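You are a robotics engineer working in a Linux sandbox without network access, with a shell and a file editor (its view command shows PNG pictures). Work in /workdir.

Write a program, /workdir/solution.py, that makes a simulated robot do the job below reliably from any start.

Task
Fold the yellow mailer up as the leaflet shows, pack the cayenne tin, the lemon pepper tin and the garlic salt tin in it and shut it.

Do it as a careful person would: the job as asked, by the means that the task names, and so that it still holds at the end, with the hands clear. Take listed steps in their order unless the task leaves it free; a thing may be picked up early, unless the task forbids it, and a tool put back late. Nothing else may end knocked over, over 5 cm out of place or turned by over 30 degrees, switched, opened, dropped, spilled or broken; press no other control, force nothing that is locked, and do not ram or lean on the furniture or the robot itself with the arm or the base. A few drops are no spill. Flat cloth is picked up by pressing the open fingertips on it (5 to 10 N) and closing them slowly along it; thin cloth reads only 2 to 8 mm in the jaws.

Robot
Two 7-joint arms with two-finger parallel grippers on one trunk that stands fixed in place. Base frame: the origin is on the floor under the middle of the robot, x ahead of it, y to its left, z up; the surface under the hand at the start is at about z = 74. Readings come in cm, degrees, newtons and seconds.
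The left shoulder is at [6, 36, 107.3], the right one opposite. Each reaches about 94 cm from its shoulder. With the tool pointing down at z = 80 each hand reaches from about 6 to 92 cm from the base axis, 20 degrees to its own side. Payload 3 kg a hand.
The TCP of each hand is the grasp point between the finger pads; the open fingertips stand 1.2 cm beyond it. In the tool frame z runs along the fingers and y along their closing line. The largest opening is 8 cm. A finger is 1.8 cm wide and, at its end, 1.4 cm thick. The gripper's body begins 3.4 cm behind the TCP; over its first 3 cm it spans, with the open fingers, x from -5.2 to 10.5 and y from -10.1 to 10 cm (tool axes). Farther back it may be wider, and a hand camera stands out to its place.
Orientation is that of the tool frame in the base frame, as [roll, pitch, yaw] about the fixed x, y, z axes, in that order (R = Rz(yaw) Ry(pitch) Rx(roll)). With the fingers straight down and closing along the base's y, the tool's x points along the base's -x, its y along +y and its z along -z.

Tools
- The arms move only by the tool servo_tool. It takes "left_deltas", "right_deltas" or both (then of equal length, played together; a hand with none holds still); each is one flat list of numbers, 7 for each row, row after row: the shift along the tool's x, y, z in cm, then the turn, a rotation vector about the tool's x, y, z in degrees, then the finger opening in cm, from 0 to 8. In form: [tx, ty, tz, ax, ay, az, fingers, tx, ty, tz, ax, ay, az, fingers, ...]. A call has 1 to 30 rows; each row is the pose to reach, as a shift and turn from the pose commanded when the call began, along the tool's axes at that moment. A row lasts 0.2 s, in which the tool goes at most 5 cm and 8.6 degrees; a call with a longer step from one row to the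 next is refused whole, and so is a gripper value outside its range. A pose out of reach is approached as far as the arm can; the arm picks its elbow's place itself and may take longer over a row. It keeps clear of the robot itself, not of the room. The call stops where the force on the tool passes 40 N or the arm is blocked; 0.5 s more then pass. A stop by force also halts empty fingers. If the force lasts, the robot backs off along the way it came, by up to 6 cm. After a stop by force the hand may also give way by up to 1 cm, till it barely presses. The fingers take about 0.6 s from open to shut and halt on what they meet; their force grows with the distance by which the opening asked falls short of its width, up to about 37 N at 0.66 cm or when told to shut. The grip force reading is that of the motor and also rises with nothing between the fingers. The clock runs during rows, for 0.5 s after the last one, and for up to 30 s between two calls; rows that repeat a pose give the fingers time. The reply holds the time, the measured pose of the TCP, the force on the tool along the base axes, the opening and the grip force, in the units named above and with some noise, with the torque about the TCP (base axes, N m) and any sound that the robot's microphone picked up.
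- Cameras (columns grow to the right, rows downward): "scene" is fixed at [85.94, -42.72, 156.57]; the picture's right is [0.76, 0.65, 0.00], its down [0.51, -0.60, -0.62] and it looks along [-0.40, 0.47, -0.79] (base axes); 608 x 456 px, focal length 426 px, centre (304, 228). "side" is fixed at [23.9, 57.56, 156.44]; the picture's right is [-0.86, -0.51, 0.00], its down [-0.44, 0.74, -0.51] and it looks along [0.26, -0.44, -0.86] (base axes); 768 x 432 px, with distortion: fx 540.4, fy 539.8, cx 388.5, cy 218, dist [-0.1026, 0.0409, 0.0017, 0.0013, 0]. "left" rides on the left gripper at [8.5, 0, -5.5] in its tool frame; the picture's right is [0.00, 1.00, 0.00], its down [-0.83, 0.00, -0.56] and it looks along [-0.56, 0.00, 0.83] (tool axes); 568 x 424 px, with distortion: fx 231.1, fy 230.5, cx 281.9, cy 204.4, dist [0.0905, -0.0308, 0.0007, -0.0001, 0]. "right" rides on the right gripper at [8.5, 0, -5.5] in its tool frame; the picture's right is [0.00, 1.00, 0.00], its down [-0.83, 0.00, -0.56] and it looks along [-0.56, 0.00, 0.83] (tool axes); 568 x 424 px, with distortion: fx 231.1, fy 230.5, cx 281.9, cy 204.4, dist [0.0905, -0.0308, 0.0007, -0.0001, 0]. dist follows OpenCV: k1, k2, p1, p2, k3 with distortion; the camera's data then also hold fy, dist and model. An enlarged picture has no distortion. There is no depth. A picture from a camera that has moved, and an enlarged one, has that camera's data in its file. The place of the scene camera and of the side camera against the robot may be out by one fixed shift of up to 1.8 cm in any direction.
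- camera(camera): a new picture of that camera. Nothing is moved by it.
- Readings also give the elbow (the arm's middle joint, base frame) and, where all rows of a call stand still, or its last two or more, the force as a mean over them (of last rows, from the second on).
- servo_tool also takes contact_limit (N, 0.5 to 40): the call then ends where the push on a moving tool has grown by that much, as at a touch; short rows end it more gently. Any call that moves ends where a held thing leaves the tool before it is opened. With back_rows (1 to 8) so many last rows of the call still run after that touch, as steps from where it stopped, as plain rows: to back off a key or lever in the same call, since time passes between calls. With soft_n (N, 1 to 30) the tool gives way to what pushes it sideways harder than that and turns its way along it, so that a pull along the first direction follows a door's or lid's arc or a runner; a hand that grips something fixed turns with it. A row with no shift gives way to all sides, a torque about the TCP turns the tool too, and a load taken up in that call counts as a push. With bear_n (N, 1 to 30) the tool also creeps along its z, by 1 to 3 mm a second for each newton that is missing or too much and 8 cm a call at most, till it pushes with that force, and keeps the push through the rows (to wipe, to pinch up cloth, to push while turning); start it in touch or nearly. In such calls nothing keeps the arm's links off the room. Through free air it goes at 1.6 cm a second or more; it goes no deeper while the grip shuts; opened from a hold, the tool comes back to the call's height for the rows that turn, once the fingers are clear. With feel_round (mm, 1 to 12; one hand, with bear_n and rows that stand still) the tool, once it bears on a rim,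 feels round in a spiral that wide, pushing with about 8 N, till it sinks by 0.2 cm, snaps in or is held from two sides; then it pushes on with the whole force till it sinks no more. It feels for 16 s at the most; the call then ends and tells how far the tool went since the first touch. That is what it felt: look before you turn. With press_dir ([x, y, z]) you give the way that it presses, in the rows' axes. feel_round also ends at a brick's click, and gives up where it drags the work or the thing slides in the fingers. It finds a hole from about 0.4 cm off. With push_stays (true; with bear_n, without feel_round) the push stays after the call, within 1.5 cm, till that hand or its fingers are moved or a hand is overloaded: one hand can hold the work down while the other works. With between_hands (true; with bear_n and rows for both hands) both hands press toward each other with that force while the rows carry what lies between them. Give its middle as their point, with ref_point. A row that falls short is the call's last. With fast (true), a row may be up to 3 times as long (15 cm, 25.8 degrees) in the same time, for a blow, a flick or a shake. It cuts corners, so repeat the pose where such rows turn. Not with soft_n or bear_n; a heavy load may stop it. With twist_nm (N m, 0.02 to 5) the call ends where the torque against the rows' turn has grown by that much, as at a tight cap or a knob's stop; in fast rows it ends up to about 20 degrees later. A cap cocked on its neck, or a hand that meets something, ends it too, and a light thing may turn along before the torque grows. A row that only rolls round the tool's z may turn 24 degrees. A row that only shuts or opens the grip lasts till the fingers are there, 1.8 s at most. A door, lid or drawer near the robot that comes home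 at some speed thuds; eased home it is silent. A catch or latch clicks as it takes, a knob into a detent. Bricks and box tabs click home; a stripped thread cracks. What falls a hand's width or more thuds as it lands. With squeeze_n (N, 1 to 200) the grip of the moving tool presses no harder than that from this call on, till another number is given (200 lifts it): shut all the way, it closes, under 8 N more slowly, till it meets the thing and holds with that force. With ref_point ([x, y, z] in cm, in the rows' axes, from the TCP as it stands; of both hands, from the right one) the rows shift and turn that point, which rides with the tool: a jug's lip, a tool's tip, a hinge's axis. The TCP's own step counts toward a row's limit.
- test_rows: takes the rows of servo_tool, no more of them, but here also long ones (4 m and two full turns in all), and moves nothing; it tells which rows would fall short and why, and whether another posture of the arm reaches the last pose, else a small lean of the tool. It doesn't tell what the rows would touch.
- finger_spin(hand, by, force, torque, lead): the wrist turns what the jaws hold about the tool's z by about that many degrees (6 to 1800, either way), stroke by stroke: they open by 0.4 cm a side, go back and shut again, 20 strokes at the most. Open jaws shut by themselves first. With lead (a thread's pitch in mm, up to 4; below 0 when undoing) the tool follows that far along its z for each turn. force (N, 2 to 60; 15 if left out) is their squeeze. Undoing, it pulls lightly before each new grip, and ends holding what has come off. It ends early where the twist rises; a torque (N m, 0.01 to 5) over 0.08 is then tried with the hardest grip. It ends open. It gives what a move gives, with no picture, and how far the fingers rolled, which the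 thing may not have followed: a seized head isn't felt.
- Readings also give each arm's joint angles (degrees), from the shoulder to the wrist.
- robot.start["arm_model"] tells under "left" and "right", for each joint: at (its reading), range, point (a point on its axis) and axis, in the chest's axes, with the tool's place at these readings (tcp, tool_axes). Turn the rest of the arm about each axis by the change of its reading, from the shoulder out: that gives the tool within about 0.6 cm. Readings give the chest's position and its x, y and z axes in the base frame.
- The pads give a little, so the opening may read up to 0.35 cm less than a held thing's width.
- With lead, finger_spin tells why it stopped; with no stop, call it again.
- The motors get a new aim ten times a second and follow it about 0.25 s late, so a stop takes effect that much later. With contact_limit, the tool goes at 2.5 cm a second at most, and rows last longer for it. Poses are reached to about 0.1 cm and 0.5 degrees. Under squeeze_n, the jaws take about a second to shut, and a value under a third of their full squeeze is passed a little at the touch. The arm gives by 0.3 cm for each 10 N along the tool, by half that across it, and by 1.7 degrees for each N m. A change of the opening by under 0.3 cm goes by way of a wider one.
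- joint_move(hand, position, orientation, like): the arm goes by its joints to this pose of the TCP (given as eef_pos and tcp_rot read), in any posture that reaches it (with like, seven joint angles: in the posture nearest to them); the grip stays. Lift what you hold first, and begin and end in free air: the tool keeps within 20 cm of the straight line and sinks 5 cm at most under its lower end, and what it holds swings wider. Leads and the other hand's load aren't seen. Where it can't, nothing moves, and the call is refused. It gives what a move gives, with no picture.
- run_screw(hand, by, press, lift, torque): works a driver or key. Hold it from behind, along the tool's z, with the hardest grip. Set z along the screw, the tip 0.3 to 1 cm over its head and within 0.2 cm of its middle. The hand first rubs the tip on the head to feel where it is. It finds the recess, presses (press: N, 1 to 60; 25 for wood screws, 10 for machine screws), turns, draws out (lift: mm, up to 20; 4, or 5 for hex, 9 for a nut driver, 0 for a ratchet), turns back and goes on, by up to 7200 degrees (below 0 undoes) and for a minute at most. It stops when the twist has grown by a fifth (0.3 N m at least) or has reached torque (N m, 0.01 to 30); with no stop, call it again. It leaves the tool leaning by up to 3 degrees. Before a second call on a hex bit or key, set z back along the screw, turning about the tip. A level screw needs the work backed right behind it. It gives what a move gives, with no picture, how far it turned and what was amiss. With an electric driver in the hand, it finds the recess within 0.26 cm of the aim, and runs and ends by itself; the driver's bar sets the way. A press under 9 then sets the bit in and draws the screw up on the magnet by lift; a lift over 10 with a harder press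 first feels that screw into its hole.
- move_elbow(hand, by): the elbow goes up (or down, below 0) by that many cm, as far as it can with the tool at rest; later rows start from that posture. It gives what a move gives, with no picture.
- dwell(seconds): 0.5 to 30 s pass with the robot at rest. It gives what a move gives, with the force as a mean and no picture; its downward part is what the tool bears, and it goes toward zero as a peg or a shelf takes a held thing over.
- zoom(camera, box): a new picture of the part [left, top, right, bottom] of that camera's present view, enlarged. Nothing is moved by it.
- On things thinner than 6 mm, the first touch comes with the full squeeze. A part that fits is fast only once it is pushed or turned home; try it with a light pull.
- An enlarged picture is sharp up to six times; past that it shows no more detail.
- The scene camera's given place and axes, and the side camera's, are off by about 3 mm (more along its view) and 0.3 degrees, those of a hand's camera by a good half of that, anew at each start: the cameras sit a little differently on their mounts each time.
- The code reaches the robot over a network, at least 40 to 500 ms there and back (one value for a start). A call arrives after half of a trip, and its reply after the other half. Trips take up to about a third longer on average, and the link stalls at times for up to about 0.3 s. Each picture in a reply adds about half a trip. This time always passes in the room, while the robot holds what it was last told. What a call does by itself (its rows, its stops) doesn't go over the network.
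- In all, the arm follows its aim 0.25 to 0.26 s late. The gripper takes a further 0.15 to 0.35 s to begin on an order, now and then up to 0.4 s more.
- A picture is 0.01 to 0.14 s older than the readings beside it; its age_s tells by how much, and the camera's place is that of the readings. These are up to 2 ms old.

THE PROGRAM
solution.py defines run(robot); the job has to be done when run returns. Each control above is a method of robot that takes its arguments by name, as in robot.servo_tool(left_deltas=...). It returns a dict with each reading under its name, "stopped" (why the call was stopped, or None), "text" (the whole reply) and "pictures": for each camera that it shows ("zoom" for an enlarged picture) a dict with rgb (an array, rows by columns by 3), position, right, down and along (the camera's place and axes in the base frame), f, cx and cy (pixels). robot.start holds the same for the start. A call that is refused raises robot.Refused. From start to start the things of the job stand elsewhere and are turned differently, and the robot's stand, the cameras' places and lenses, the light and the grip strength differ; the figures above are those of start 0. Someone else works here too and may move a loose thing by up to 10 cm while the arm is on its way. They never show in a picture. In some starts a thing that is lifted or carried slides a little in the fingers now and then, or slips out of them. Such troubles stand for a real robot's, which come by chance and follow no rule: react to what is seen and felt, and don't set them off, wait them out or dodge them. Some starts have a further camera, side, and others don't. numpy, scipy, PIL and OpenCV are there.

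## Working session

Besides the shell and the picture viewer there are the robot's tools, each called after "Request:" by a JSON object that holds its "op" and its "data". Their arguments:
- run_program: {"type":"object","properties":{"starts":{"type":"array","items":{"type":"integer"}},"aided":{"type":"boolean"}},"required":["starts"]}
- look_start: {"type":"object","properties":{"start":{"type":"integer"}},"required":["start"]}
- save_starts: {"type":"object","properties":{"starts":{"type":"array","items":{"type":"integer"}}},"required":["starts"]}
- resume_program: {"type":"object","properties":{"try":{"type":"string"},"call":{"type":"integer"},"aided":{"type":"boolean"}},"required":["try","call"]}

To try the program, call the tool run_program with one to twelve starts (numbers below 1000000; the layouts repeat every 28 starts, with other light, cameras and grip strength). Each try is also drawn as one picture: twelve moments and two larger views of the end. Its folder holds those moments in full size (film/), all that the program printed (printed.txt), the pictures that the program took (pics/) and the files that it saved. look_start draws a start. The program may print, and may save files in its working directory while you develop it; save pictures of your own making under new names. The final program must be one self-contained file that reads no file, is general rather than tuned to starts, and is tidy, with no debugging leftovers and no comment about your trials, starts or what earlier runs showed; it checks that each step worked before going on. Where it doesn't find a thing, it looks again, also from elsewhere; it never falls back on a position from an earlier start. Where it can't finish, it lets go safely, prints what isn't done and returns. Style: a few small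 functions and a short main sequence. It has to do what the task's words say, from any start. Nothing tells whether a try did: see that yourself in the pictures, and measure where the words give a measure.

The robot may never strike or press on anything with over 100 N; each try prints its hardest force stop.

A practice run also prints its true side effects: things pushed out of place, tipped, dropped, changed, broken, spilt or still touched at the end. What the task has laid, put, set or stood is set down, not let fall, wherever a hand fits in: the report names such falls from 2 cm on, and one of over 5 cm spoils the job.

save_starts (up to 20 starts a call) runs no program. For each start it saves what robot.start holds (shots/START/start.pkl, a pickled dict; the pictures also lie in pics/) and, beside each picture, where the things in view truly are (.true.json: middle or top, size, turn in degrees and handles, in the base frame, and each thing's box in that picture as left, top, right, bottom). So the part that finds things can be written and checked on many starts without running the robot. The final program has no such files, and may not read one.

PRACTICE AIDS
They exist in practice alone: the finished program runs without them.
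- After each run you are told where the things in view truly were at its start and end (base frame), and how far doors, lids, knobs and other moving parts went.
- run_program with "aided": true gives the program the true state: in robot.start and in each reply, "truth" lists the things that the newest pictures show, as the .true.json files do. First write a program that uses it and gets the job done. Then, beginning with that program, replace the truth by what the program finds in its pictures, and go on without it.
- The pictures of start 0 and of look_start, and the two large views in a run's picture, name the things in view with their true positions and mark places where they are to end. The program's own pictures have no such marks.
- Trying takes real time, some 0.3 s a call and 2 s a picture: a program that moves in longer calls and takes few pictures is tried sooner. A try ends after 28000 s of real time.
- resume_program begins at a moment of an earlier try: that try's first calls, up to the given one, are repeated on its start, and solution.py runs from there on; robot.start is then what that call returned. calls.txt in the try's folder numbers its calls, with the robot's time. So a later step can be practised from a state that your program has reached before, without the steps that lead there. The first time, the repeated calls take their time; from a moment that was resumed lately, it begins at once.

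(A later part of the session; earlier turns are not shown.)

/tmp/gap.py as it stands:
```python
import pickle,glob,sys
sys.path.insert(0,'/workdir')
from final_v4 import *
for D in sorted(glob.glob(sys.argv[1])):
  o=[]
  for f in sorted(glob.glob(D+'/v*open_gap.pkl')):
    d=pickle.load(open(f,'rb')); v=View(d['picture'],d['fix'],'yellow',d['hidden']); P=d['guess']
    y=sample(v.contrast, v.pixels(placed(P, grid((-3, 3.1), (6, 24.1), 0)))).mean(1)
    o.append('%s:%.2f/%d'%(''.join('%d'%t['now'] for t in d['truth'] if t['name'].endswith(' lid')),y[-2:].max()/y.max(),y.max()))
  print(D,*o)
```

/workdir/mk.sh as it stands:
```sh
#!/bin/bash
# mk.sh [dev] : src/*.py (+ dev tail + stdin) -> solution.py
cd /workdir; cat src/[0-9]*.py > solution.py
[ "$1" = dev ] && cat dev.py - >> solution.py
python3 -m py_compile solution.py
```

Request:
{"op": "run_program", "data": {"starts": [164,174,159], "aided": true}}

```text
start 164: the program ran to its end; ended at 614 s after 336 calls; force stops 0; side effects: none; picture: runs/116_start164/film.png
truly, at the start (base frame, cm): yellow mailer middle [49.1, 26.3, 74.1], turned -85.0 degrees; cayenne tin middle [56.4, -25.0, 75.6], turned 17.0 degrees; yellow mailer inside top [49.5, 26.4, 74.3], turned -85.0 degrees; lemon pepper tin middle [54.4, -16.7, 75.6], turned 12.0 degrees; garlic salt tin middle [52.3, -8.5, 75.6], turned 18.0 degrees; yellow mailer front wall middle [41.1, 25.6, 74.1], turned to 0.0 degrees (shut 90.0, open 0.0); yellow mailer right front ear middle [42.3, 13.9, 74.1], turned to -0.0 degrees (shut 90.0, open 0.0); yellow mailer right outer wall middle [50.3, 13.6, 74.1], turned to -0.0 degrees (shut 90.0, open 0.0); small teal board middle [54.4, -16.7, 74.4], turned 14.0 degrees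; yellow mailer back wall middle [57.2, 27.0, 74.1], turned to -0.0 degrees (shut 90.0, open 0.0); yellow mailer right wall top middle [50.6, 10.3, 74.1], turned to -0.0 degrees (shut 90.0, open 0.0); yellow mailer right back ear middle [58.1, 15.3, 74.1], turned to 0.0 degrees (shut 90.0, open 0.0); yellow mailer right inner wall middle [50.9, 7.1, 74.1], turned to -0.0 degrees (shut 90.0, open 0.0); yellow mailer left front ear middle [40.1, 37.3, 74.1], turned to -0.0 degrees (shut 90.0, open 0.0); yellow mailer left outer wall middle [48.0, 39.1, 74.1], turned to -0.0 degrees (shut 90.0, open 0.0); yellow mailer left back ear middle [56.0, 38.7, 74.1], turned to 0.0 degrees (shut 90.0, open 0.0)
truly, at the end (base frame, cm): yellow mailer middle [50.0, 20.7, 74.1], turned -89.0 degrees; cayenne tin middle [50.7, 15.1, 75.1], turned 1.0 degrees; yellow mailer inside top [50.4, 20.7, 74.3], turned -89.0 degrees; lemon pepper tin middle [50.5, 25.8, 75.1], turned 1.0 degrees; garlic salt tin middle [50.8, 20.5, 75.1], turned 1.0 degrees; yellow mailer right wall top middle [50.1, 11.2, 80.1], turned to 88.0 degrees (shut 90.0, open 0.0); yellow mailer left wall top middle [49.9, 30.2, 80.1], turned to 86.0 degrees (shut 90.0, open 0.0); yellow mailer right front ear middle [46.8, 11.2, 77.2], turned to 89.5 degrees (shut 90.0, open 0.0); yellow mailer right outer wall middle [50.1, 10.9, 77.1], turned to 89.5 degrees (shut 90.0, open 0.0); yellow mailer left front ear middle [46.6, 30.2, 77.2], turned to 89.4 degrees (shut 90.0, open 0.0); yellow mailer right lid wing middle [50.2, 12.0, 77.7], turned to 89.5 degrees (shut 90.0, open 0.0); yellow mailer right inner wall middle [50.1, 11.6, 77.2], turned to 91.3 degrees (shut 90.0, open 0.0); yellow mailer left outer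 wall middle [49.9, 30.6, 77.1], turned to 89.5 degrees (shut 90.0, open 0.0); yellow mailer left inner wall middle [49.9, 29.9, 77.2], turned to 93.3 degrees (shut 90.0, open 0.0); yellow mailer right back ear middle [52.9, 11.2, 76.9], turned to 89.4 degrees (shut 90.0, open 0.0); yellow mailer left lid wing middle [50.0, 29.3, 77.7], turned to 92.6 degrees (shut 90.0, open 0.0)
truly, parts that move: yellow mailer front wall turns from 90 (shut) to 0 (open) degrees: 0 at the start, 0 to 95.3 on the way, 83.4 at the end; yellow mailer right front ear turns from 90 (shut) to 0 (open) degrees: -0 at the start, -0 to 170.9 on the way, 89.5 at the end; yellow mailer right outer wall turns from 90 (shut) to 0 (open) degrees: -0 at the start, -0 to 90.7 on the way, 89.5 at the end; yellow mailer back wall turns from 90 (shut) to 0 (open) degrees: -0 at the start, -0 to 144.9 on the way, 91.3 at the end; yellow mailer right wall top turns from 90 (shut) to 0 (open) degrees: -0 at the start, -0.1 to 92 on the way, 88 at the end; yellow mailer right back ear turns from 90 (shut) to 0 (open) degrees: 0 at the start, -23.7 to 143 on the way, 89.4 at the end; yellow mailer right inner wall turns from 90 (shut) to 0 (open) degrees: -0 at the start, -0 to 110.5 on the way, 91.3 at the end; yellow mailer left front ear turns from 90 (shut) to 0 (open) degrees: -0 at the start, -0 to 169 on the way, 89.4 at the end
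DONE 613.0
elbow (-36.53, 'overlook') raised 7

start 174: the program ran to its end; ended at 693 s after 371 calls; force stops 0; side effects: none; picture: runs/116_start174/film.png
truly, at the start (base frame, cm): yellow mailer middle [52.0, 25.0, 74.1], turned -64.0 degrees; cayenne tin middle [86.7, -9.2, 75.6], turned 148.0 degrees; yellow mailer inside top [52.3, 25.2, 74.3], turned -64.0 degrees; lemon pepper tin middle [81.8, -16.2, 75.6], turned 143.0 degrees; garlic salt tin middle [76.9, -23.1, 75.6], turned 149.0 degrees; yellow mailer front wall middle [44.7, 21.5, 74.1], turned to 0.0 degrees (shut 90.0, open 0.0); yellow mailer back wall middle [59.3, 28.6, 74.1], turned to -0.0 degrees (shut 90.0, open 0.0); yellow mailer right front ear middle [49.9, 11.0, 74.1], turned to -0.0 degrees (shut 90.0, open 0.0); yellow mailer right outer wall middle [57.5, 13.5, 74.1], turned to -0.0 degrees (shut 90.0, open 0.0); yellow mailer left front ear middle [39.7, 32.2, 74.1], turned to -0.0 degrees (shut 90.0, open 0.0); yellow mailer left outer wall middle [46.4, 36.6, 74.1], turned to -0.0 degrees (shut 90.0, open 0.0); yellow mailer right wall top middle [59.0, 10.6, 74.1], turned to -0.0 degrees (shut 90.0, open 0.0); yellow mailer right back ear middle [64.2, 17.9, 74.1], turned to 0.0 degrees (shut 90.0, open 0.0); yellow mailer right inner wall middle [60.4, 7.7, 74.1], turned to -0.0 degrees (shut 90.0, open 0.0); yellow mailer left back ear middle [54.0, 39.1, 74.1], turned to 0.0 degrees (shut 90.0, open 0.0); yellow mailer left wall top middle [45.0, 39.5, 74.1], turned to -0.0 degrees (shut 90.0, open 0.0)
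truly, at the end (base frame, cm): yellow mailer middle [49.9, 21.7, 74.1], turned -90.0 degrees; cayenne tin middle [50.4, 16.3, 75.1], turned -179.0 degrees; lemon pepper tin middle [50.4, 27.1, 75.1], turned -180.0 degrees; garlic salt tin middle [50.3, 21.8, 75.1], turned 180.0 degrees; yellow mailer right wall top middle [49.9, 12.2, 80.0], turned to 94.1 degrees (shut 90.0, open 0.0); yellow mailer left wall top middle [49.9, 31.3, 80.1], turned to 83.7 degrees (shut 90.0, open 0.0); yellow mailer right front ear middle [46.8, 12.2, 77.1], turned to 89.4 degrees (shut 90.0, open 0.0); yellow mailer right outer wall middle [49.9, 11.9, 77.1], turned to 89.6 degrees (shut 90.0, open 0.0); yellow mailer right lid wing middle [50.0, 13.1, 77.8], turned to 92.1 degrees (shut 90.0, open 0.0); yellow mailer left front ear middle [46.7, 31.3, 77.1], turned to 89.4 degrees (shut 90.0, open 0.0); yellow mailer right inner wall middle [49.9, 12.6, 77.1], turned to 85.2 degrees (shut 90.0, open 0.0); yellow mailer left outer wall middle [49.9, 31.6, 77.1], turned to 89.6 degrees (shut 90.0, open 0.0); yellow mailer right back ear middle [52.7, 12.2, 76.9], turned to 89.5 degrees (shut 90.0, open 0.0); yellow mailer left lid wing middle [49.9, 30.4, 77.8], turned to 92.5 degrees (shut 90.0, open 0.0); yellow mailer left inner wall middle [49.9, 30.9, 77.3], turned to 95.6 degrees (shut 90.0, open 0.0); yellow mailer left back ear middle [52.7, 31.3, 76.9], turned to 89.5 degrees (shut 90.0, open 0.0)
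truly, parts that move: yellow mailer front wall turns from 90 (shut) to 0 (open) degrees: 0 at the start, 0 to 95.5 on the way, 84.8 at the end; yellow mailer back wall turns from 90 (shut) to 0 (open) degrees: -0 at the start, -0 to 141.4 on the way, 91.3 at the end; yellow mailer right front ear turns from 90 (shut) to 0 (open) degrees: -0 at the start, -0 to 172 on the way, 89.4 at the end; yellow mailer right outer wall turns from 90 (shut) to 0 (open) degrees: -0 at the start, -0 to 90.5 on the way, 89.6 at the end; yellow mailer left front ear turns from 90 (shut) to 0 (open) degrees: -0 at the start, -0 to 169.1 on the way, 89.4 at the end; yellow mailer left outer wall turns from 90 (shut) to 0 (open) degrees: -0 at the start, -0.3 to 90.3 on the way, 89.6 at the end; yellow mailer right wall top turns from 90 (shut) to 0 (open) degrees: -0 at the start, -0 to 94.1 on the way, 94.1 at the end; yellow mailer right back ear turns from 90 (shut) to 0 (open) degrees: 0 at the start, -13.6 to 144.7 on the way, 89.5 at the end
DONE 692.1
elbow (-37.2, 'overlook') raised 6

start 159: the program ran to its end; ended at 675 s after 363 calls; force stops 0; side effects: none; picture: runs/116_start159/film.png
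truly, at the start (base frame, cm): yellow mailer middle [36.8, 10.3, 74.1], turned -103.0 degrees; cayenne tin middle [70.5, -13.0, 75.6], turned 100.0 degrees; yellow mailer inside top [37.2, 10.2, 74.3], turned -103.0 degrees; lemon pepper tin middle [62.1, -14.0, 75.6], turned 95.0 degrees; garlic salt tin middle [53.6, -15.0, 75.6], turned 101.0 degrees; yellow mailer left back ear middle [47.2, 20.0, 74.1], turned to 0.0 degrees (shut 90.0, open 0.0); yellow mailer left lid wing middle [54.9, 17.3, 74.1], turned to 0.0 degrees (shut 90.0, open 0.0); yellow mailer left outer wall middle [39.7, 22.8, 74.1], turned to -0.0 degrees (shut 90.0, open 0.0); yellow mailer left wall top middle [40.4, 26.0, 74.1], turned to -0.0 degrees (shut 90.0, open 0.0); yellow mailer back wall middle [44.8, 8.5, 74.1], turned to -0.0 degrees (shut 90.0, open 0.0); yellow mailer left inner wall middle [41.1, 29.1, 74.1], turned to -0.0 degrees (shut 90.0, open 0.0); small teal board middle [62.1, -14.0, 74.4], turned 97.0 degrees; yellow mailer lid middle [52.5, 6.7, 74.1], turned to -0.0 degrees (shut 90.0, open 0.0); yellow mailer left front ear middle [31.7, 23.5, 74.1], turned to -0.0 degrees (shut 90.0, open 0.0); yellow mailer tuck flap middle [59.9, 5.1, 74.1], turned to -0.0 degrees (shut 90.0, open 0.0); yellow mailer right lid wing middle [50.1, -3.9, 74.1], turned to 0.0 degrees (shut 90.0, open 0.0)
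truly, at the end (base frame, cm): yellow mailer middle [45.2, 21.2, 74.1], turned -90.0 degrees; cayenne tin middle [45.8, 15.9, 75.1], turned 0.0 degrees; yellow mailer inside top [45.6, 21.2, 74.3], turned -90.0 degrees; lemon pepper tin middle [45.7, 26.6, 75.1], turned 0.0 degrees; garlic salt tin middle [45.7, 21.3, 75.1], turned 0.0 degrees; yellow mailer right wall top middle [45.3, 11.7, 80.0], turned to 91.5 degrees (shut 90.0, open 0.0); yellow mailer left wall top middle [45.2, 30.7, 80.1], turned to 85.6 degrees (shut 90.0, open 0.0); yellow mailer right front ear middle [42.1, 11.7, 77.2], turned to 89.5 degrees (shut 90.0, open 0.0); yellow mailer right outer wall middle [45.3, 11.4, 77.1], turned to 89.5 degrees (shut 90.0, open 0.0); yellow mailer left front ear middle [42.0, 30.7, 77.2], turned to 89.4 degrees (shut 90.0, open 0.0); yellow mailer right lid wing middle [45.4, 12.5, 77.7], turned to 89.5 degrees (shut 90.0, open 0.0); yellow mailer right inner wall middle [45.3, 12.1, 77.2], turned to 87.8 degrees (shut 90.0, open 0.0); yellow mailer left outer wall middle [45.2, 31.1, 77.1], turned to 89.5 degrees (shut 90.0, open 0.0); yellow mailer right back ear middle [48.1, 11.7, 76.9], turned to 89.4 degrees (shut 90.0, open 0.0); yellow mailer left inner wall middle [45.2, 30.4, 77.2], turned to 93.7 degrees (shut 90.0, open 0.0); yellow mailer left lid wing middle [45.3, 29.8, 77.7], turned to 92.2 degrees (shut 90.0, open 0.0)
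truly, parts that move: yellow mailer left back ear turns from 90 (shut) to 0 (open) degrees: 0 at the start, -22.6 to 141.7 on the way, 89.5 at the end; yellow mailer left lid wing turns from 90 (shut) to 0 (open) degrees: 0 at the start, -1.5 to 172 on the way, 92.2 at the end; yellow mailer left outer wall turns from 90 (shut) to 0 (open) degrees: -0 at the start, -0 to 90.3 on the way, 89.5 at the end; yellow mailer left wall top turns from 90 (shut) to 0 (open) degrees: -0 at the start, -0 to 90.2 on the way, 85.6 at the end; yellow mailer back wall turns from 90 (shut) to 0 (open) degrees: -0 at the start, -0 to 144.5 on the way, 91.3 at the end; yellow mailer left inner wall turns from 90 (shut) to 0 (open) degrees: -0 at the start, -0 to 111.4 on the way, 93.7 at the end; yellow mailer lid turns from 90 (shut) to 0 (open) degrees: -0 at the start, -57.4 to 91.2 on the way, 91.1 at the end; yellow mailer left front ear turns from 90 (shut) to 0 (open) degrees: -0 at the start, -0 to 169.6 on the way, 89.4 at the end
DONE 673.9
elbow (-36.26, 'overlook') raised 7
```

```bash
cd /workdir && for s in 164 174 159; do grep -E "spare|curl|open_gap|crease_back|stow_tin|lower_tin|set_aside|is_shut|HALT|limit" runs/116_start$s/log.txt | grep -v -E "SEAT|FULL|R\[2[12]" | cut -c1-120; echo; done; python3 /tmp/gap.py 'runs/116_*'
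```

```text
spare [64. -2.  0.]
short curl
[46] curl_lid t=66   
[59] curl_lid t=82  l=6 
[61] open_gap t=84 True  
[71] crease_back t=116 True bw=81 l=-28 lbe=-10 rbe=-10 
[231] stow_tin t=472 True  c[4.8 0.6 1.1]/89/0
[253] stow_tin t=498 True  l[-5.1  0.6  1.1]/90/0
[284] stow_tin t=538 True  g[0.1 0.9 1.1]/89/0
[334] is_shut t=613 True  

spare [47. -2.  0.]
[46] curl_lid t=67  l=8 
[48] open_gap t=68 True  
[57] crease_back t=98 True bw=79 l=-27 
[226] set_aside t=494   
[249] stow_tin t=524 True  c[5.2 0.5 1.1]/-87/0
[266] set_aside t=545   
[288] stow_tin t=573 True  l[-5.2  0.5  1.1]/-90/0
[321] stow_tin t=615 True  g[-0.1  0.4  1.1]/-90/0
[369] is_shut t=692 True  

spare [42.44 -2.    0.  ]
short curl
[50] curl_lid t=80   
[64] curl_lid t=97  l=7 
[66] open_gap t=99 True  
[75] crease_back t=128 True bw=81 l=-28 lbe=-9 rbe=-9 
[241] stow_tin t=509 True  c[4.9 0.5 1.1]/90/0
[279] stow_tin t=558 True  c[5.  0.6 1.1]/89/0 l[-4.9  0.5  1.1]/89/0
[314] stow_tin t=602 True  g[-0.   0.5  1.1]/89/0
[361] is_shut t=674 True  

runs/116_start159 0:0.94/20 6:-0.03/20
runs/116_start164 0:0.84/24 6:0.07/24
runs/116_start174 8:0.18/24
```

```bash
cd /workdir && ./mk.sh && cp solution.py final_v5.py && awk 'length>120' solution.py | wc -l; grep -n -E "print\(|open\(|truth" solution.py; ls runs | sed 's/.*start//' | sort -n | uniq | awk '$1>=130' | tr '\n' ' '
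```

```text
0
1299:            print(f'The {arm.name} hand could not be drawn back: {error}.')
1313:        print('The mailer is folded, packed and shut.')
1315:        print(f'Stopped: {error}. Not done: {", ".join(undone)}.')
130 131 132 133 135 136 140 141 142 143 144 145 146 147 148 149 150 151 152 153 154 155 156 157 158 159 160 161 162 163 164 165 166 167 168 169 170 172 174 175 177 187 
```

Request:
{"op": "run_program", "data": {"starts": [188,189,190,191,192,193,194,195,196,197,198,202]}}

```text
start 188: the program ran to its end; ended at 668 s after 325 calls; force stops 0; side effects: none; picture: runs/117_start188/film.png
truly, at the start (base frame, cm): yellow mailer middle [50.7, 22.7, 74.1], turned -105.0 degrees; cayenne tin middle [54.2, -14.0, 75.6], turned -122.0 degrees; yellow mailer inside top [51.1, 22.5, 74.3], turned -105.0 degrees; lemon pepper tin middle [61.1, -18.9, 75.6], turned -127.0 degrees; garlic salt tin middle [68.0, -23.8, 75.6], turned -121.0 degrees; yellow mailer back wall middle [58.5, 20.5, 74.1], turned to -0.0 degrees (shut 90.0, open 0.0); yellow mailer left back ear middle [61.5, 31.9, 74.1], turned to 0.0 degrees (shut 90.0, open 0.0); small teal board middle [61.1, -18.9, 74.4], turned -125.0 degrees; yellow mailer lid middle [66.2, 18.4, 74.1], turned to -0.0 degrees (shut 90.0, open 0.0); yellow mailer left lid wing middle [69.1, 28.9, 74.1], turned to 0.0 degrees (shut 90.0, open 0.0); yellow mailer left outer wall middle [54.1, 35.0, 74.1], turned to -0.0 degrees (shut 90.0, open 0.0); yellow mailer left wall top middle [55.0, 38.2, 74.1], turned to -0.0 degrees (shut 90.0, open 0.0); yellow mailer tuck flap middle [73.5, 16.4, 74.1], turned to -0.0 degrees (shut 90.0, open 0.0); yellow mailer right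 back ear middle [55.3, 9.2, 74.1], turned to 0.0 degrees (shut 90.0, open 0.0); yellow mailer right lid wing middle [63.3, 7.9, 74.1], turned to 0.0 degrees (shut 90.0, open 0.0); yellow mailer left inner wall middle [55.8, 41.2, 74.1], turned to -0.0 degrees (shut 90.0, open 0.0)
truly, at the end (base frame, cm): yellow mailer middle [49.9, 21.6, 74.1], turned -90.0 degrees; cayenne tin middle [50.8, 16.3, 75.1], turned 180.0 degrees; yellow mailer inside top [50.3, 21.6, 74.3], turned -90.0 degrees; lemon pepper tin middle [50.7, 27.0, 75.1], turned 179.0 degrees; garlic salt tin middle [50.5, 21.6, 75.1], turned 179.0 degrees; yellow mailer right wall top middle [49.9, 12.1, 80.0], turned to 92.3 degrees (shut 90.0, open 0.0); yellow mailer left wall top middle [49.9, 31.2, 80.1], turned to 87.1 degrees (shut 90.0, open 0.0); yellow mailer right front ear middle [46.7, 12.1, 77.2], turned to 89.4 degrees (shut 90.0, open 0.0); yellow mailer right outer wall middle [49.9, 11.8, 77.1], turned to 89.5 degrees (shut 90.0, open 0.0); yellow mailer left front ear middle [46.8, 31.2, 77.2], turned to 89.4 degrees (shut 90.0, open 0.0); yellow mailer right lid wing middle [50.0, 13.0, 77.7], turned to 92.2 degrees (shut 90.0, open 0.0); yellow mailer right inner wall middle [49.9, 12.5, 77.2], turned to 87.0 degrees (shut 90.0, open 0.0); yellow mailer left outer wall middle [49.9, 31.5, 77.1], turned to 89.5 degrees (shut 90.0, open 0.0); yellow mailer right back ear middle [52.7, 12.1, 76.9], turned to 89.4 degrees (shut 90.0, open 0.0); yellow mailer left lid wing middle [50.0, 30.3, 77.7], turned to 90.8 degrees (shut 90.0, open 0.0); yellow mailer left inner wall middle [49.9, 30.8, 77.2], turned to 92.2 degrees (shut 90.0, open 0.0)
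truly, parts that move: yellow mailer back wall turns from 90 (shut) to 0 (open) degrees: -0 at the start, -0 to 144.5 on the way, 91.3 at the end; yellow mailer left back ear turns from 90 (shut) to 0 (open) degrees: 0 at the start, -22.4 to 146.7 on the way, 89.5 at the end; yellow mailer lid turns from 90 (shut) to 0 (open) degrees: -0 at the start, -57 to 91 on the way, 90.9 at the end; yellow mailer left lid wing turns from 90 (shut) to 0 (open) degrees: 0 at the start, -1.5 to 165.3 on the way, 90.8 at the end; yellow mailer left outer wall turns from 90 (shut) to 0 (open) degrees: -0 at the start, -0.3 to 90.5 on the way, 89.5 at the end; yellow mailer left wall top turns from 90 (shut) to 0 (open) degrees: -0 at the start, -0 to 91.9 on the way, 87.1 at the end; yellow mailer tuck flap turns from 90 (shut) to 0 (open) degrees: -0 at the start, -0.8 to 112.5 on the way, 88.4 at the end; yellow mailer right back ear turns from 90 (shut) to 0 (open) degrees: 0 at the start, -22.4 to 142.8 on the way, 89.4 at the end
The mailer is folded, packed and shut.

start 189: the program ran to its end; ended at 643 s after 323 calls; force stops 0; side effects: none; picture: runs/117_start189/film.png
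truly, at the start (base frame, cm): yellow mailer middle [48.4, 20.4, 74.1], turned -77.0 degrees; cayenne tin middle [63.5, -25.3, 75.6], turned 61.0 degrees; yellow mailer inside top [48.8, 20.5, 74.3], turned -77.0 degrees; lemon pepper tin middle [56.3, -20.8, 75.6], turned 56.0 degrees; garlic salt tin middle [49.2, -16.2, 75.6], turned 62.0 degrees; yellow mailer back wall middle [56.3, 22.3, 74.1], turned to -0.0 degrees (shut 90.0, open 0.0); yellow mailer right outer wall middle [51.4, 7.9, 74.1], turned to -0.0 degrees (shut 90.0, open 0.0); yellow mailer front wall middle [40.5, 18.5, 74.1], turned to 0.0 degrees (shut 90.0, open 0.0); yellow mailer right back ear middle [58.9, 10.8, 74.1], turned to 0.0 degrees (shut 90.0, open 0.0); yellow mailer right front ear middle [43.4, 7.1, 74.1], turned to -0.0 degrees (shut 90.0, open 0.0); yellow mailer right wall top middle [52.1, 4.7, 74.1], turned to -0.0 degrees (shut 90.0, open 0.0); small teal board middle [56.3, -20.8, 74.4], turned 58.0 degrees; yellow mailer right inner wall middle [52.9, 1.6, 74.1], turned to -0.0 degrees (shut 90.0, open 0.0); yellow mailer lid middle [64.0, 24.1, 74.1], turned to -0.0 degrees (shut 90.0, open 0.0); yellow mailer left outer wall middle [45.5, 32.8, 74.1], turned to -0.0 degrees (shut 90.0, open 0.0); yellow mailer right lid wing middle [66.5, 13.5, 74.1], turned to 0.0 degrees (shut 90.0, open 0.0)
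truly, at the end (base frame, cm): yellow mailer middle [49.7, 20.9, 74.1], turned -90.0 degrees; cayenne tin middle [50.3, 15.4, 75.1], turned 0.0 degrees; yellow mailer inside top [50.1, 20.9, 74.3], turned -90.0 degrees; lemon pepper tin middle [50.4, 26.1, 75.1], turned 0.0 degrees; garlic salt tin middle [50.4, 20.7, 75.1], turned 0.0 degrees; yellow mailer right wall top middle [49.7, 11.4, 80.0], turned to 93.5 degrees (shut 90.0, open 0.0); yellow mailer left wall top middle [49.7, 30.5, 80.1], turned to 87.2 degrees (shut 90.0, open 0.0); yellow mailer right front ear middle [46.6, 11.4, 77.2], turned to 89.4 degrees (shut 90.0, open 0.0); yellow mailer left front ear middle [46.5, 30.4, 77.2], turned to 89.4 degrees (shut 90.0, open 0.0); yellow mailer right outer wall middle [49.7, 11.1, 77.1], turned to 89.5 degrees (shut 90.0, open 0.0); yellow mailer right lid wing middle [49.8, 12.3, 77.7], turned to 92.4 degrees (shut 90.0, open 0.0); yellow mailer right inner wall middle [49.7, 11.8, 77.1], turned to 85.8 degrees (shut 90.0, open 0.0); yellow mailer left outer wall middle [49.7, 30.8, 77.1], turned to 89.5 degrees (shut 90.0, open 0.0); yellow mailer left inner wall middle [49.7, 30.1, 77.2], turned to 92.1 degrees (shut 90.0, open 0.0); yellow mailer left lid wing middle [49.8, 29.5, 77.7], turned to 93.4 degrees (shut 90.0, open 0.0); yellow mailer left back ear middle [52.5, 30.5, 76.9], turned to 89.5 degrees (shut 90.0, open 0.0)
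truly, parts that move: yellow mailer back wall turns from 90 (shut) to 0 (open) degrees: -0 at the start, -0 to 144.8 on the way, 91.3 at the end; yellow mailer right outer wall turns from 90 (shut) to 0 (open) degrees: -0 at the start, -0 to 90.7 on the way, 89.5 at the end; yellow mailer front wall turns from 90 (shut) to 0 (open) degrees: 0 at the start, 0 to 97.2 on the way, 84.7 at the end; yellow mailer right back ear turns from 90 (shut) to 0 (open) degrees: 0 at the start, -23.4 to 140.7 on the way, 89.4 at the end; yellow mailer right front ear turns from 90 (shut) to 0 (open) degrees: -0 at the start, -0 to 171.5 on the way, 89.4 at the end; yellow mailer right wall top turns from 90 (shut) to 0 (open) degrees: -0 at the start, -0 to 93.5 on the way, 93.5 at the end; yellow mailer right inner wall turns from 90 (shut) to 0 (open) degrees: -0 at the start, -0 to 109.4 on the way, 85.8 at the end; yellow mailer lid turns from 90 (shut) to 0 (open) degrees: -0 at the start, -55.9 to 91.1 on the way, 91 at the end
The mailer is folded, packed and shut.

start 190: the program ran to its end; ended at 656 s after 338 calls; force stops 0; side effects: none; picture: runs/117_start190/film.png
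truly, at the start (base frame, cm): yellow mailer middle [45.4, 24.1, 74.1], turned -136.0 degrees; cayenne tin middle [53.7, -16.4, 75.6], turned -90.0 degrees; yellow mailer inside top [45.6, 23.8, 74.3], turned -136.0 degrees; lemon pepper tin middle [62.2, -16.9, 75.6], turned -95.0 degrees; garlic salt tin middle [70.7, -17.3, 75.6], turned -89.0 degrees; yellow mailer left outer wall middle [54.6, 33.0, 74.1], turned to -0.0 degrees (shut 90.0, open 0.0); yellow mailer left wall top middle [56.9, 35.3, 74.1], turned to -0.0 degrees (shut 90.0, open 0.0); yellow mailer left back ear middle [59.3, 26.6, 74.1], turned to 0.0 degrees (shut 90.0, open 0.0); yellow mailer left inner wall middle [59.2, 37.5, 74.1], turned to -0.0 degrees (shut 90.0, open 0.0); yellow mailer left front ear middle [48.3, 38.0, 74.1], turned to -0.0 degrees (shut 90.0, open 0.0); yellow mailer back wall middle [51.0, 18.3, 74.1], turned to -0.0 degrees (shut 90.0, open 0.0); yellow mailer front wall middle [39.7, 29.9, 74.1], turned to 0.0 degrees (shut 90.0, open 0.0); yellow mailer left lid wing middle [64.3, 20.1, 74.1], turned to 0.0 degrees (shut 90.0, open 0.0); small teal board middle [62.2, -16.9, 74.4], turned -93.0 degrees; yellow mailer lid middle [56.5, 12.6, 74.1], turned to -0.0 degrees (shut 90.0, open 0.0); yellow mailer right back ear middle [42.5, 10.2, 74.1], turned to 0.0 degrees (shut 90.0, open 0.0)
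truly, at the end (base frame, cm): yellow mailer middle [49.6, 22.1, 74.1], turned -90.0 degrees; cayenne tin middle [50.2, 16.8, 75.1], turned -180.0 degrees; yellow mailer inside top [50.0, 22.1, 74.3], turned -90.0 degrees; lemon pepper tin middle [50.1, 27.5, 75.1], turned 180.0 degrees; garlic salt tin middle [50.4, 22.1, 75.1], turned -180.0 degrees; yellow mailer right wall top middle [49.6, 12.6, 80.0], turned to 92.3 degrees (shut 90.0, open 0.0); yellow mailer left wall top middle [49.7, 31.6, 80.1], turned to 84.5 degrees (shut 90.0, open 0.0); yellow mailer right front ear middle [46.4, 12.6, 77.2], turned to 89.4 degrees (shut 90.0, open 0.0); yellow mailer right outer wall middle [49.6, 12.3, 77.1], turned to 89.5 degrees (shut 90.0, open 0.0); yellow mailer right lid wing middle [49.7, 13.5, 77.7], turned to 91.2 degrees (shut 90.0, open 0.0); yellow mailer left front ear middle [46.5, 31.6, 77.2], turned to 89.4 degrees (shut 90.0, open 0.0); yellow mailer right inner wall middle [49.6, 13.0, 77.2], turned to 87.0 degrees (shut 90.0, open 0.0); yellow mailer left outer wall middle [49.7, 32.0, 77.1], turned to 89.5 degrees (shut 90.0, open 0.0); yellow mailer right back ear middle [52.4, 12.6, 76.9], turned to 89.5 degrees (shut 90.0, open 0.0); yellow mailer left inner wall middle [49.7, 31.2, 77.2], turned to 94.8 degrees (shut 90.0, open 0.0); yellow mailer left lid wing middle [49.8, 30.7, 77.7], turned to 92.6 degrees (shut 90.0, open 0.0)
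truly, parts that move: yellow mailer left outer wall turns from 90 (shut) to 0 (open) degrees: -0 at the start, -0 to 90.3 on the way, 89.5 at the end; yellow mailer left wall top turns from 90 (shut) to 0 (open) degrees: -0 at the start, -0 to 88.3 on the way, 84.5 at the end; yellow mailer left back ear turns from 90 (shut) to 0 (open) degrees: 0 at the start, -19.3 to 142.2 on the way, 89.5 at the end; yellow mailer left inner wall turns from 90 (shut) to 0 (open) degrees: -0 at the start, -0 to 110.8 on the way, 94.8 at the end; yellow mailer left front ear turns from 90 (shut) to 0 (open) degrees: -0 at the start, -0 to 168.1 on the way, 89.4 at the end; yellow mailer back wall turns from 90 (shut) to 0 (open) degrees: -0 at the start, -0 to 143.3 on the way, 91.3 at the end; yellow mailer front wall turns from 90 (shut) to 0 (open) degrees: 0 at the start, 0 to 95.3 on the way, 84.3 at the end; yellow mailer left lid wing turns from 90 (shut) to 0 (open) degrees: 0 at the start, 0 to 170.1 on the way, 92.6 at the end
The mailer is folded, packed and shut.

start 191: the program ran to its end; ended at 663 s after 328 calls; force stops 0; side effects: none; picture: runs/117_start191/film.png
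truly, at the start (base frame, cm): yellow mailer middle [61.5, 17.0, 74.1], turned -69.0 degrees; cayenne tin middle [61.7, -11.9, 75.6], turned -144.0 degrees; yellow mailer inside top [61.9, 17.1, 74.3], turned -69.0 degrees; lemon pepper tin middle [66.4, -19.1, 75.6], turned -149.0 degrees; garlic salt tin middle [71.0, -26.2, 75.6], turned -143.0 degrees; yellow mailer back wall middle [69.1, 19.9, 74.1], turned to -0.0 degrees (shut 90.0, open 0.0); yellow mailer left back ear middle [64.8, 30.8, 74.1], turned to 0.0 degrees (shut 90.0, open 0.0); yellow mailer lid middle [76.5, 22.7, 74.1], turned to -0.0 degrees (shut 90.0, open 0.0); yellow mailer left outer wall middle [57.0, 29.0, 74.1], turned to -0.0 degrees (shut 90.0, open 0.0); yellow mailer left lid wing middle [72.7, 32.9, 74.1], turned to 0.0 degrees (shut 90.0, open 0.0); yellow mailer right back ear middle [73.2, 8.9, 74.1], turned to 0.0 degrees (shut 90.0, open 0.0); yellow mailer front wall middle [54.0, 14.1, 74.1], turned to 0.0 degrees (shut 90.0, open 0.0); yellow mailer left wall top middle [55.8, 32.0, 74.1], turned to -0.0 degrees (shut 90.0, open 0.0); yellow mailer right outer wall middle [66.1, 5.0, 74.1], turned to -0.0 degrees (shut 90.0, open 0.0); yellow mailer right lid wing middle [80.4, 12.6, 74.1], turned to 0.0 degrees (shut 90.0, open 0.0); yellow mailer left front ear middle [49.9, 25.1, 74.1], turned to -0.0 degrees (shut 90.0, open 0.0)
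truly, at the end (base frame, cm): yellow mailer middle [51.9, 22.3, 74.1], turned -90.0 degrees; cayenne tin middle [52.3, 17.2, 75.1], turned 179.0 degrees; yellow mailer inside top [52.3, 22.3, 74.3], turned -90.0 degrees; lemon pepper tin middle [52.3, 27.8, 75.1], turned 180.0 degrees; garlic salt tin middle [52.3, 22.4, 75.1], turned 180.0 degrees; yellow mailer right wall top middle [51.8, 12.8, 80.0], turned to 93.2 degrees (shut 90.0, open 0.0); yellow mailer left wall top middle [51.9, 31.9, 80.1], turned to 85.8 degrees (shut 90.0, open 0.0); yellow mailer right front ear middle [48.6, 12.8, 77.2], turned to 89.4 degrees (shut 90.0, open 0.0); yellow mailer right outer wall middle [51.8, 12.5, 77.1], turned to 89.5 degrees (shut 90.0, open 0.0); yellow mailer left front ear middle [48.7, 31.9, 77.2], turned to 89.4 degrees (shut 90.0, open 0.0); yellow mailer right lid wing middle [51.9, 13.7, 77.7], turned to 91.3 degrees (shut 90.0, open 0.0); yellow mailer right inner wall middle [51.8, 13.2, 77.1], turned to 86.1 degrees (shut 90.0, open 0.0); yellow mailer left outer wall middle [51.9, 32.2, 77.1], turned to 89.5 degrees (shut 90.0, open 0.0); yellow mailer left inner wall middle [51.9, 31.5, 77.2], turned to 93.5 degrees (shut 90.0, open 0.0); yellow mailer left lid wing middle [52.0, 30.9, 77.8], turned to 93.0 degrees (shut 90.0, open 0.0); yellow mailer left back ear middle [54.7, 31.8, 76.9], turned to 89.5 degrees (shut 90.0, open 0.0)
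truly, parts that move: yellow mailer back wall turns from 90 (shut) to 0 (open) degrees: -0 at the start, -0 to 143 on the way, 91.3 at the end; yellow mailer left back ear turns from 90 (shut) to 0 (open) degrees: 0 at the start, -18.4 to 140.6 on the way, 89.5 at the end; yellow mailer lid turns from 90 (shut) to 0 (open) degrees: -0 at the start, -55.5 to 90.5 on the way, 90.5 at the end; yellow mailer left outer wall turns from 90 (shut) to 0 (open) degrees: -0 at the start, -0.4 to 90.4 on the way, 89.5 at the end; yellow mailer left lid wing turns from 90 (shut) to 0 (open) degrees: 0 at the start, -1.4 to 172 on the way, 93 at the end; yellow mailer right back ear turns from 90 (shut) to 0 (open) degrees: 0 at the start, -18.4 to 142.7 on the way, 89.5 at the end; yellow mailer front wall turns from 90 (shut) to 0 (open) degrees: 0 at the start, 0 to 96.2 on the way, 84.6 at the end; yellow mailer left wall top turns from 90 (shut) to 0 (open) degrees: -0 at the start, -0 to 90.5 on the way, 85.8 at the end
The mailer is folded, packed and shut.

start 192: the program ran to its end; ended at 640 s after 336 calls; force stops 0; side effects: none; picture: runs/117_start192/film.png
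truly, at the start (base frame, cm): yellow mailer middle [49.1, 26.3, 74.1], turned -85.0 degrees; cayenne tin middle [56.4, -25.0, 75.6], turned 17.0 degrees; yellow mailer inside top [49.5, 26.4, 74.3], turned -85.0 degrees; lemon pepper tin middle [54.4, -16.7, 75.6], turned 12.0 degrees; garlic salt tin middle [52.3, -8.5, 75.6], turned 18.0 degrees; small teal board middle [54.4, -16.7, 74.4], turned 14.0 degrees; yellow mailer left back ear middle [56.0, 38.7, 74.1], turned to 0.0 degrees (shut 90.0, open 0.0); yellow mailer back wall middle [57.2, 27.0, 74.1], turned to -0.0 degrees (shut 90.0, open 0.0); yellow mailer left outer wall middle [48.0, 39.1, 74.1], turned to -0.0 degrees (shut 90.0, open 0.0); yellow mailer left lid wing middle [64.1, 38.6, 74.1], turned to 0.0 degrees (shut 90.0, open 0.0); yellow mailer left wall top middle [47.7, 42.3, 74.1], turned to -0.0 degrees (shut 90.0, open 0.0); yellow mailer lid middle [65.1, 27.8, 74.1], turned to -0.0 degrees (shut 90.0, open 0.0); yellow mailer left inner wall middle [47.4, 45.5, 74.1], turned to -0.0 degrees (shut 90.0, open 0.0); yellow mailer left front ear middle [40.1, 37.3, 74.1], turned to -0.0 degrees (shut 90.0, open 0.0); yellow mailer front wall middle [41.1, 25.6, 74.1], turned to 0.0 degrees (shut 90.0, open 0.0); yellow mailer right back ear middle [58.1, 15.3, 74.1], turned to 0.0 degrees (shut 90.0, open 0.0)
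truly, at the end (base frame, cm): yellow mailer middle [49.8, 21.5, 74.1], turned -90.0 degrees; yellow mailer inside top [50.2, 21.5, 74.3], turned -90.0 degrees; lemon pepper tin middle [50.4, 26.7, 75.1], turned 0.0 degrees; garlic salt tin middle [50.3, 21.4, 75.1], turned 0.0 degrees; yellow mailer right wall top middle [49.9, 12.0, 80.0], turned to 92.2 degrees (shut 90.0, open 0.0); yellow mailer left wall top middle [49.8, 31.0, 80.1], turned to 86.6 degrees (shut 90.0, open 0.0); yellow mailer right front ear middle [46.7, 12.0, 77.2], turned to 89.5 degrees (shut 90.0, open 0.0); yellow mailer right outer wall middle [49.9, 11.7, 77.1], turned to 89.5 degrees (shut 90.0, open 0.0); yellow mailer left front ear middle [46.6, 31.0, 77.2], turned to 89.4 degrees (shut 90.0, open 0.0); yellow mailer right lid wing middle [50.0, 12.9, 77.7], turned to 92.2 degrees (shut 90.0, open 0.0); yellow mailer right inner wall middle [49.9, 12.4, 77.2], turned to 87.1 degrees (shut 90.0, open 0.0); yellow mailer left outer wall middle [49.8, 31.4, 77.1], turned to 89.5 degrees (shut 90.0, open 0.0); yellow mailer right back ear middle [52.7, 12.0, 76.9], turned to 89.4 degrees (shut 90.0, open 0.0); yellow mailer left inner wall middle [49.8, 30.6, 77.2], turned to 92.7 degrees (shut 90.0, open 0.0); yellow mailer left lid wing middle [49.9, 30.1, 77.7], turned to 93.6 degrees (shut 90.0, open 0.0); yellow mailer left back ear middle [52.6, 31.0, 76.9], turned to 89.4 degrees (shut 90.0, open 0.0)
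truly, parts that move: yellow mailer left back ear turns from 90 (shut) to 0 (open) degrees: 0 at the start, -21.1 to 142 on the way, 89.4 at the end; yellow mailer back wall turns from 90 (shut) to 0 (open) degrees: -0 at the start, -0 to 144 on the way, 91.3 at the end; yellow mailer left outer wall turns from 90 (shut) to 0 (open) degrees: -0 at the start, -0 to 90.4 on the way, 89.5 at the end; yellow mailer left lid wing turns from 90 (shut) to 0 (open) degrees: 0 at the start, 0 to 172 on the way, 93.6 at the end; yellow mailer left wall top turns from 90 (shut) to 0 (open) degrees: -0 at the start, -0 to 91.8 on the way, 86.6 at the end; yellow mailer lid turns from 90 (shut) to 0 (open) degrees: -0 at the start, -56.8 to 91.4 on the way, 91.3 at the end; yellow mailer left inner wall turns from 90 (shut) to 0 (open) degrees: -0 at the start, -0 to 110.6 on the way, 92.7 at the end; yellow mailer left front ear turns from 90 (shut) to 0 (open) degrees: -0 at the start, -0 to 168.4 on the way, 89.4 at the end
The mailer is folded, packed and shut.

start 193: the program ran to its end; ended at 684 s after 334 calls; force stops 0; side effects: none; picture: runs/117_start193/film.png
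truly, at the start (base frame, cm): yellow mailer middle [46.4, 14.6, 74.1], turned 26.0 degrees; cayenne tin middle [61.2, -24.5, 75.6], turned 12.0 degrees; yellow mailer inside top [46.2, 15.0, 74.3], turned 26.0 degrees; lemon pepper tin middle [59.9, -16.1, 75.6], turned 7.0 degrees; garlic salt tin middle [58.6, -7.7, 75.6], turned 13.0 degrees; small teal board middle [59.9, -16.1, 74.4], turned 9.0 degrees; yellow mailer right outer wall middle [57.9, 20.2, 74.1], turned to -0.0 degrees (shut 90.0, open 0.0); yellow mailer right wall top middle [60.8, 21.7, 74.1], turned to -0.0 degrees (shut 90.0, open 0.0); yellow mailer right back ear middle [53.5, 26.9, 74.1], turned to 0.0 degrees (shut 90.0, open 0.0); yellow mailer right inner wall middle [63.7, 23.1, 74.1], turned to -0.0 degrees (shut 90.0, open 0.0); yellow mailer right front ear middle [60.4, 12.6, 74.1], turned to -0.0 degrees (shut 90.0, open 0.0); yellow mailer leaflet middle [79.1, 22.8, 87.3], turned -93.0 degrees; yellow mailer back wall middle [42.8, 21.9, 74.1], turned to -0.0 degrees (shut 90.0, open 0.0); yellow mailer right lid wing middle [49.1, 33.8, 74.1], turned to 0.0 degrees (shut 90.0, open 0.0); yellow mailer front wall middle [49.9, 7.4, 74.1], turned to 0.0 degrees (shut 90.0, open 0.0); yellow mailer lid middle [39.4, 29.1, 74.1], turned to -0.0 degrees (shut 90.0, open 0.0)
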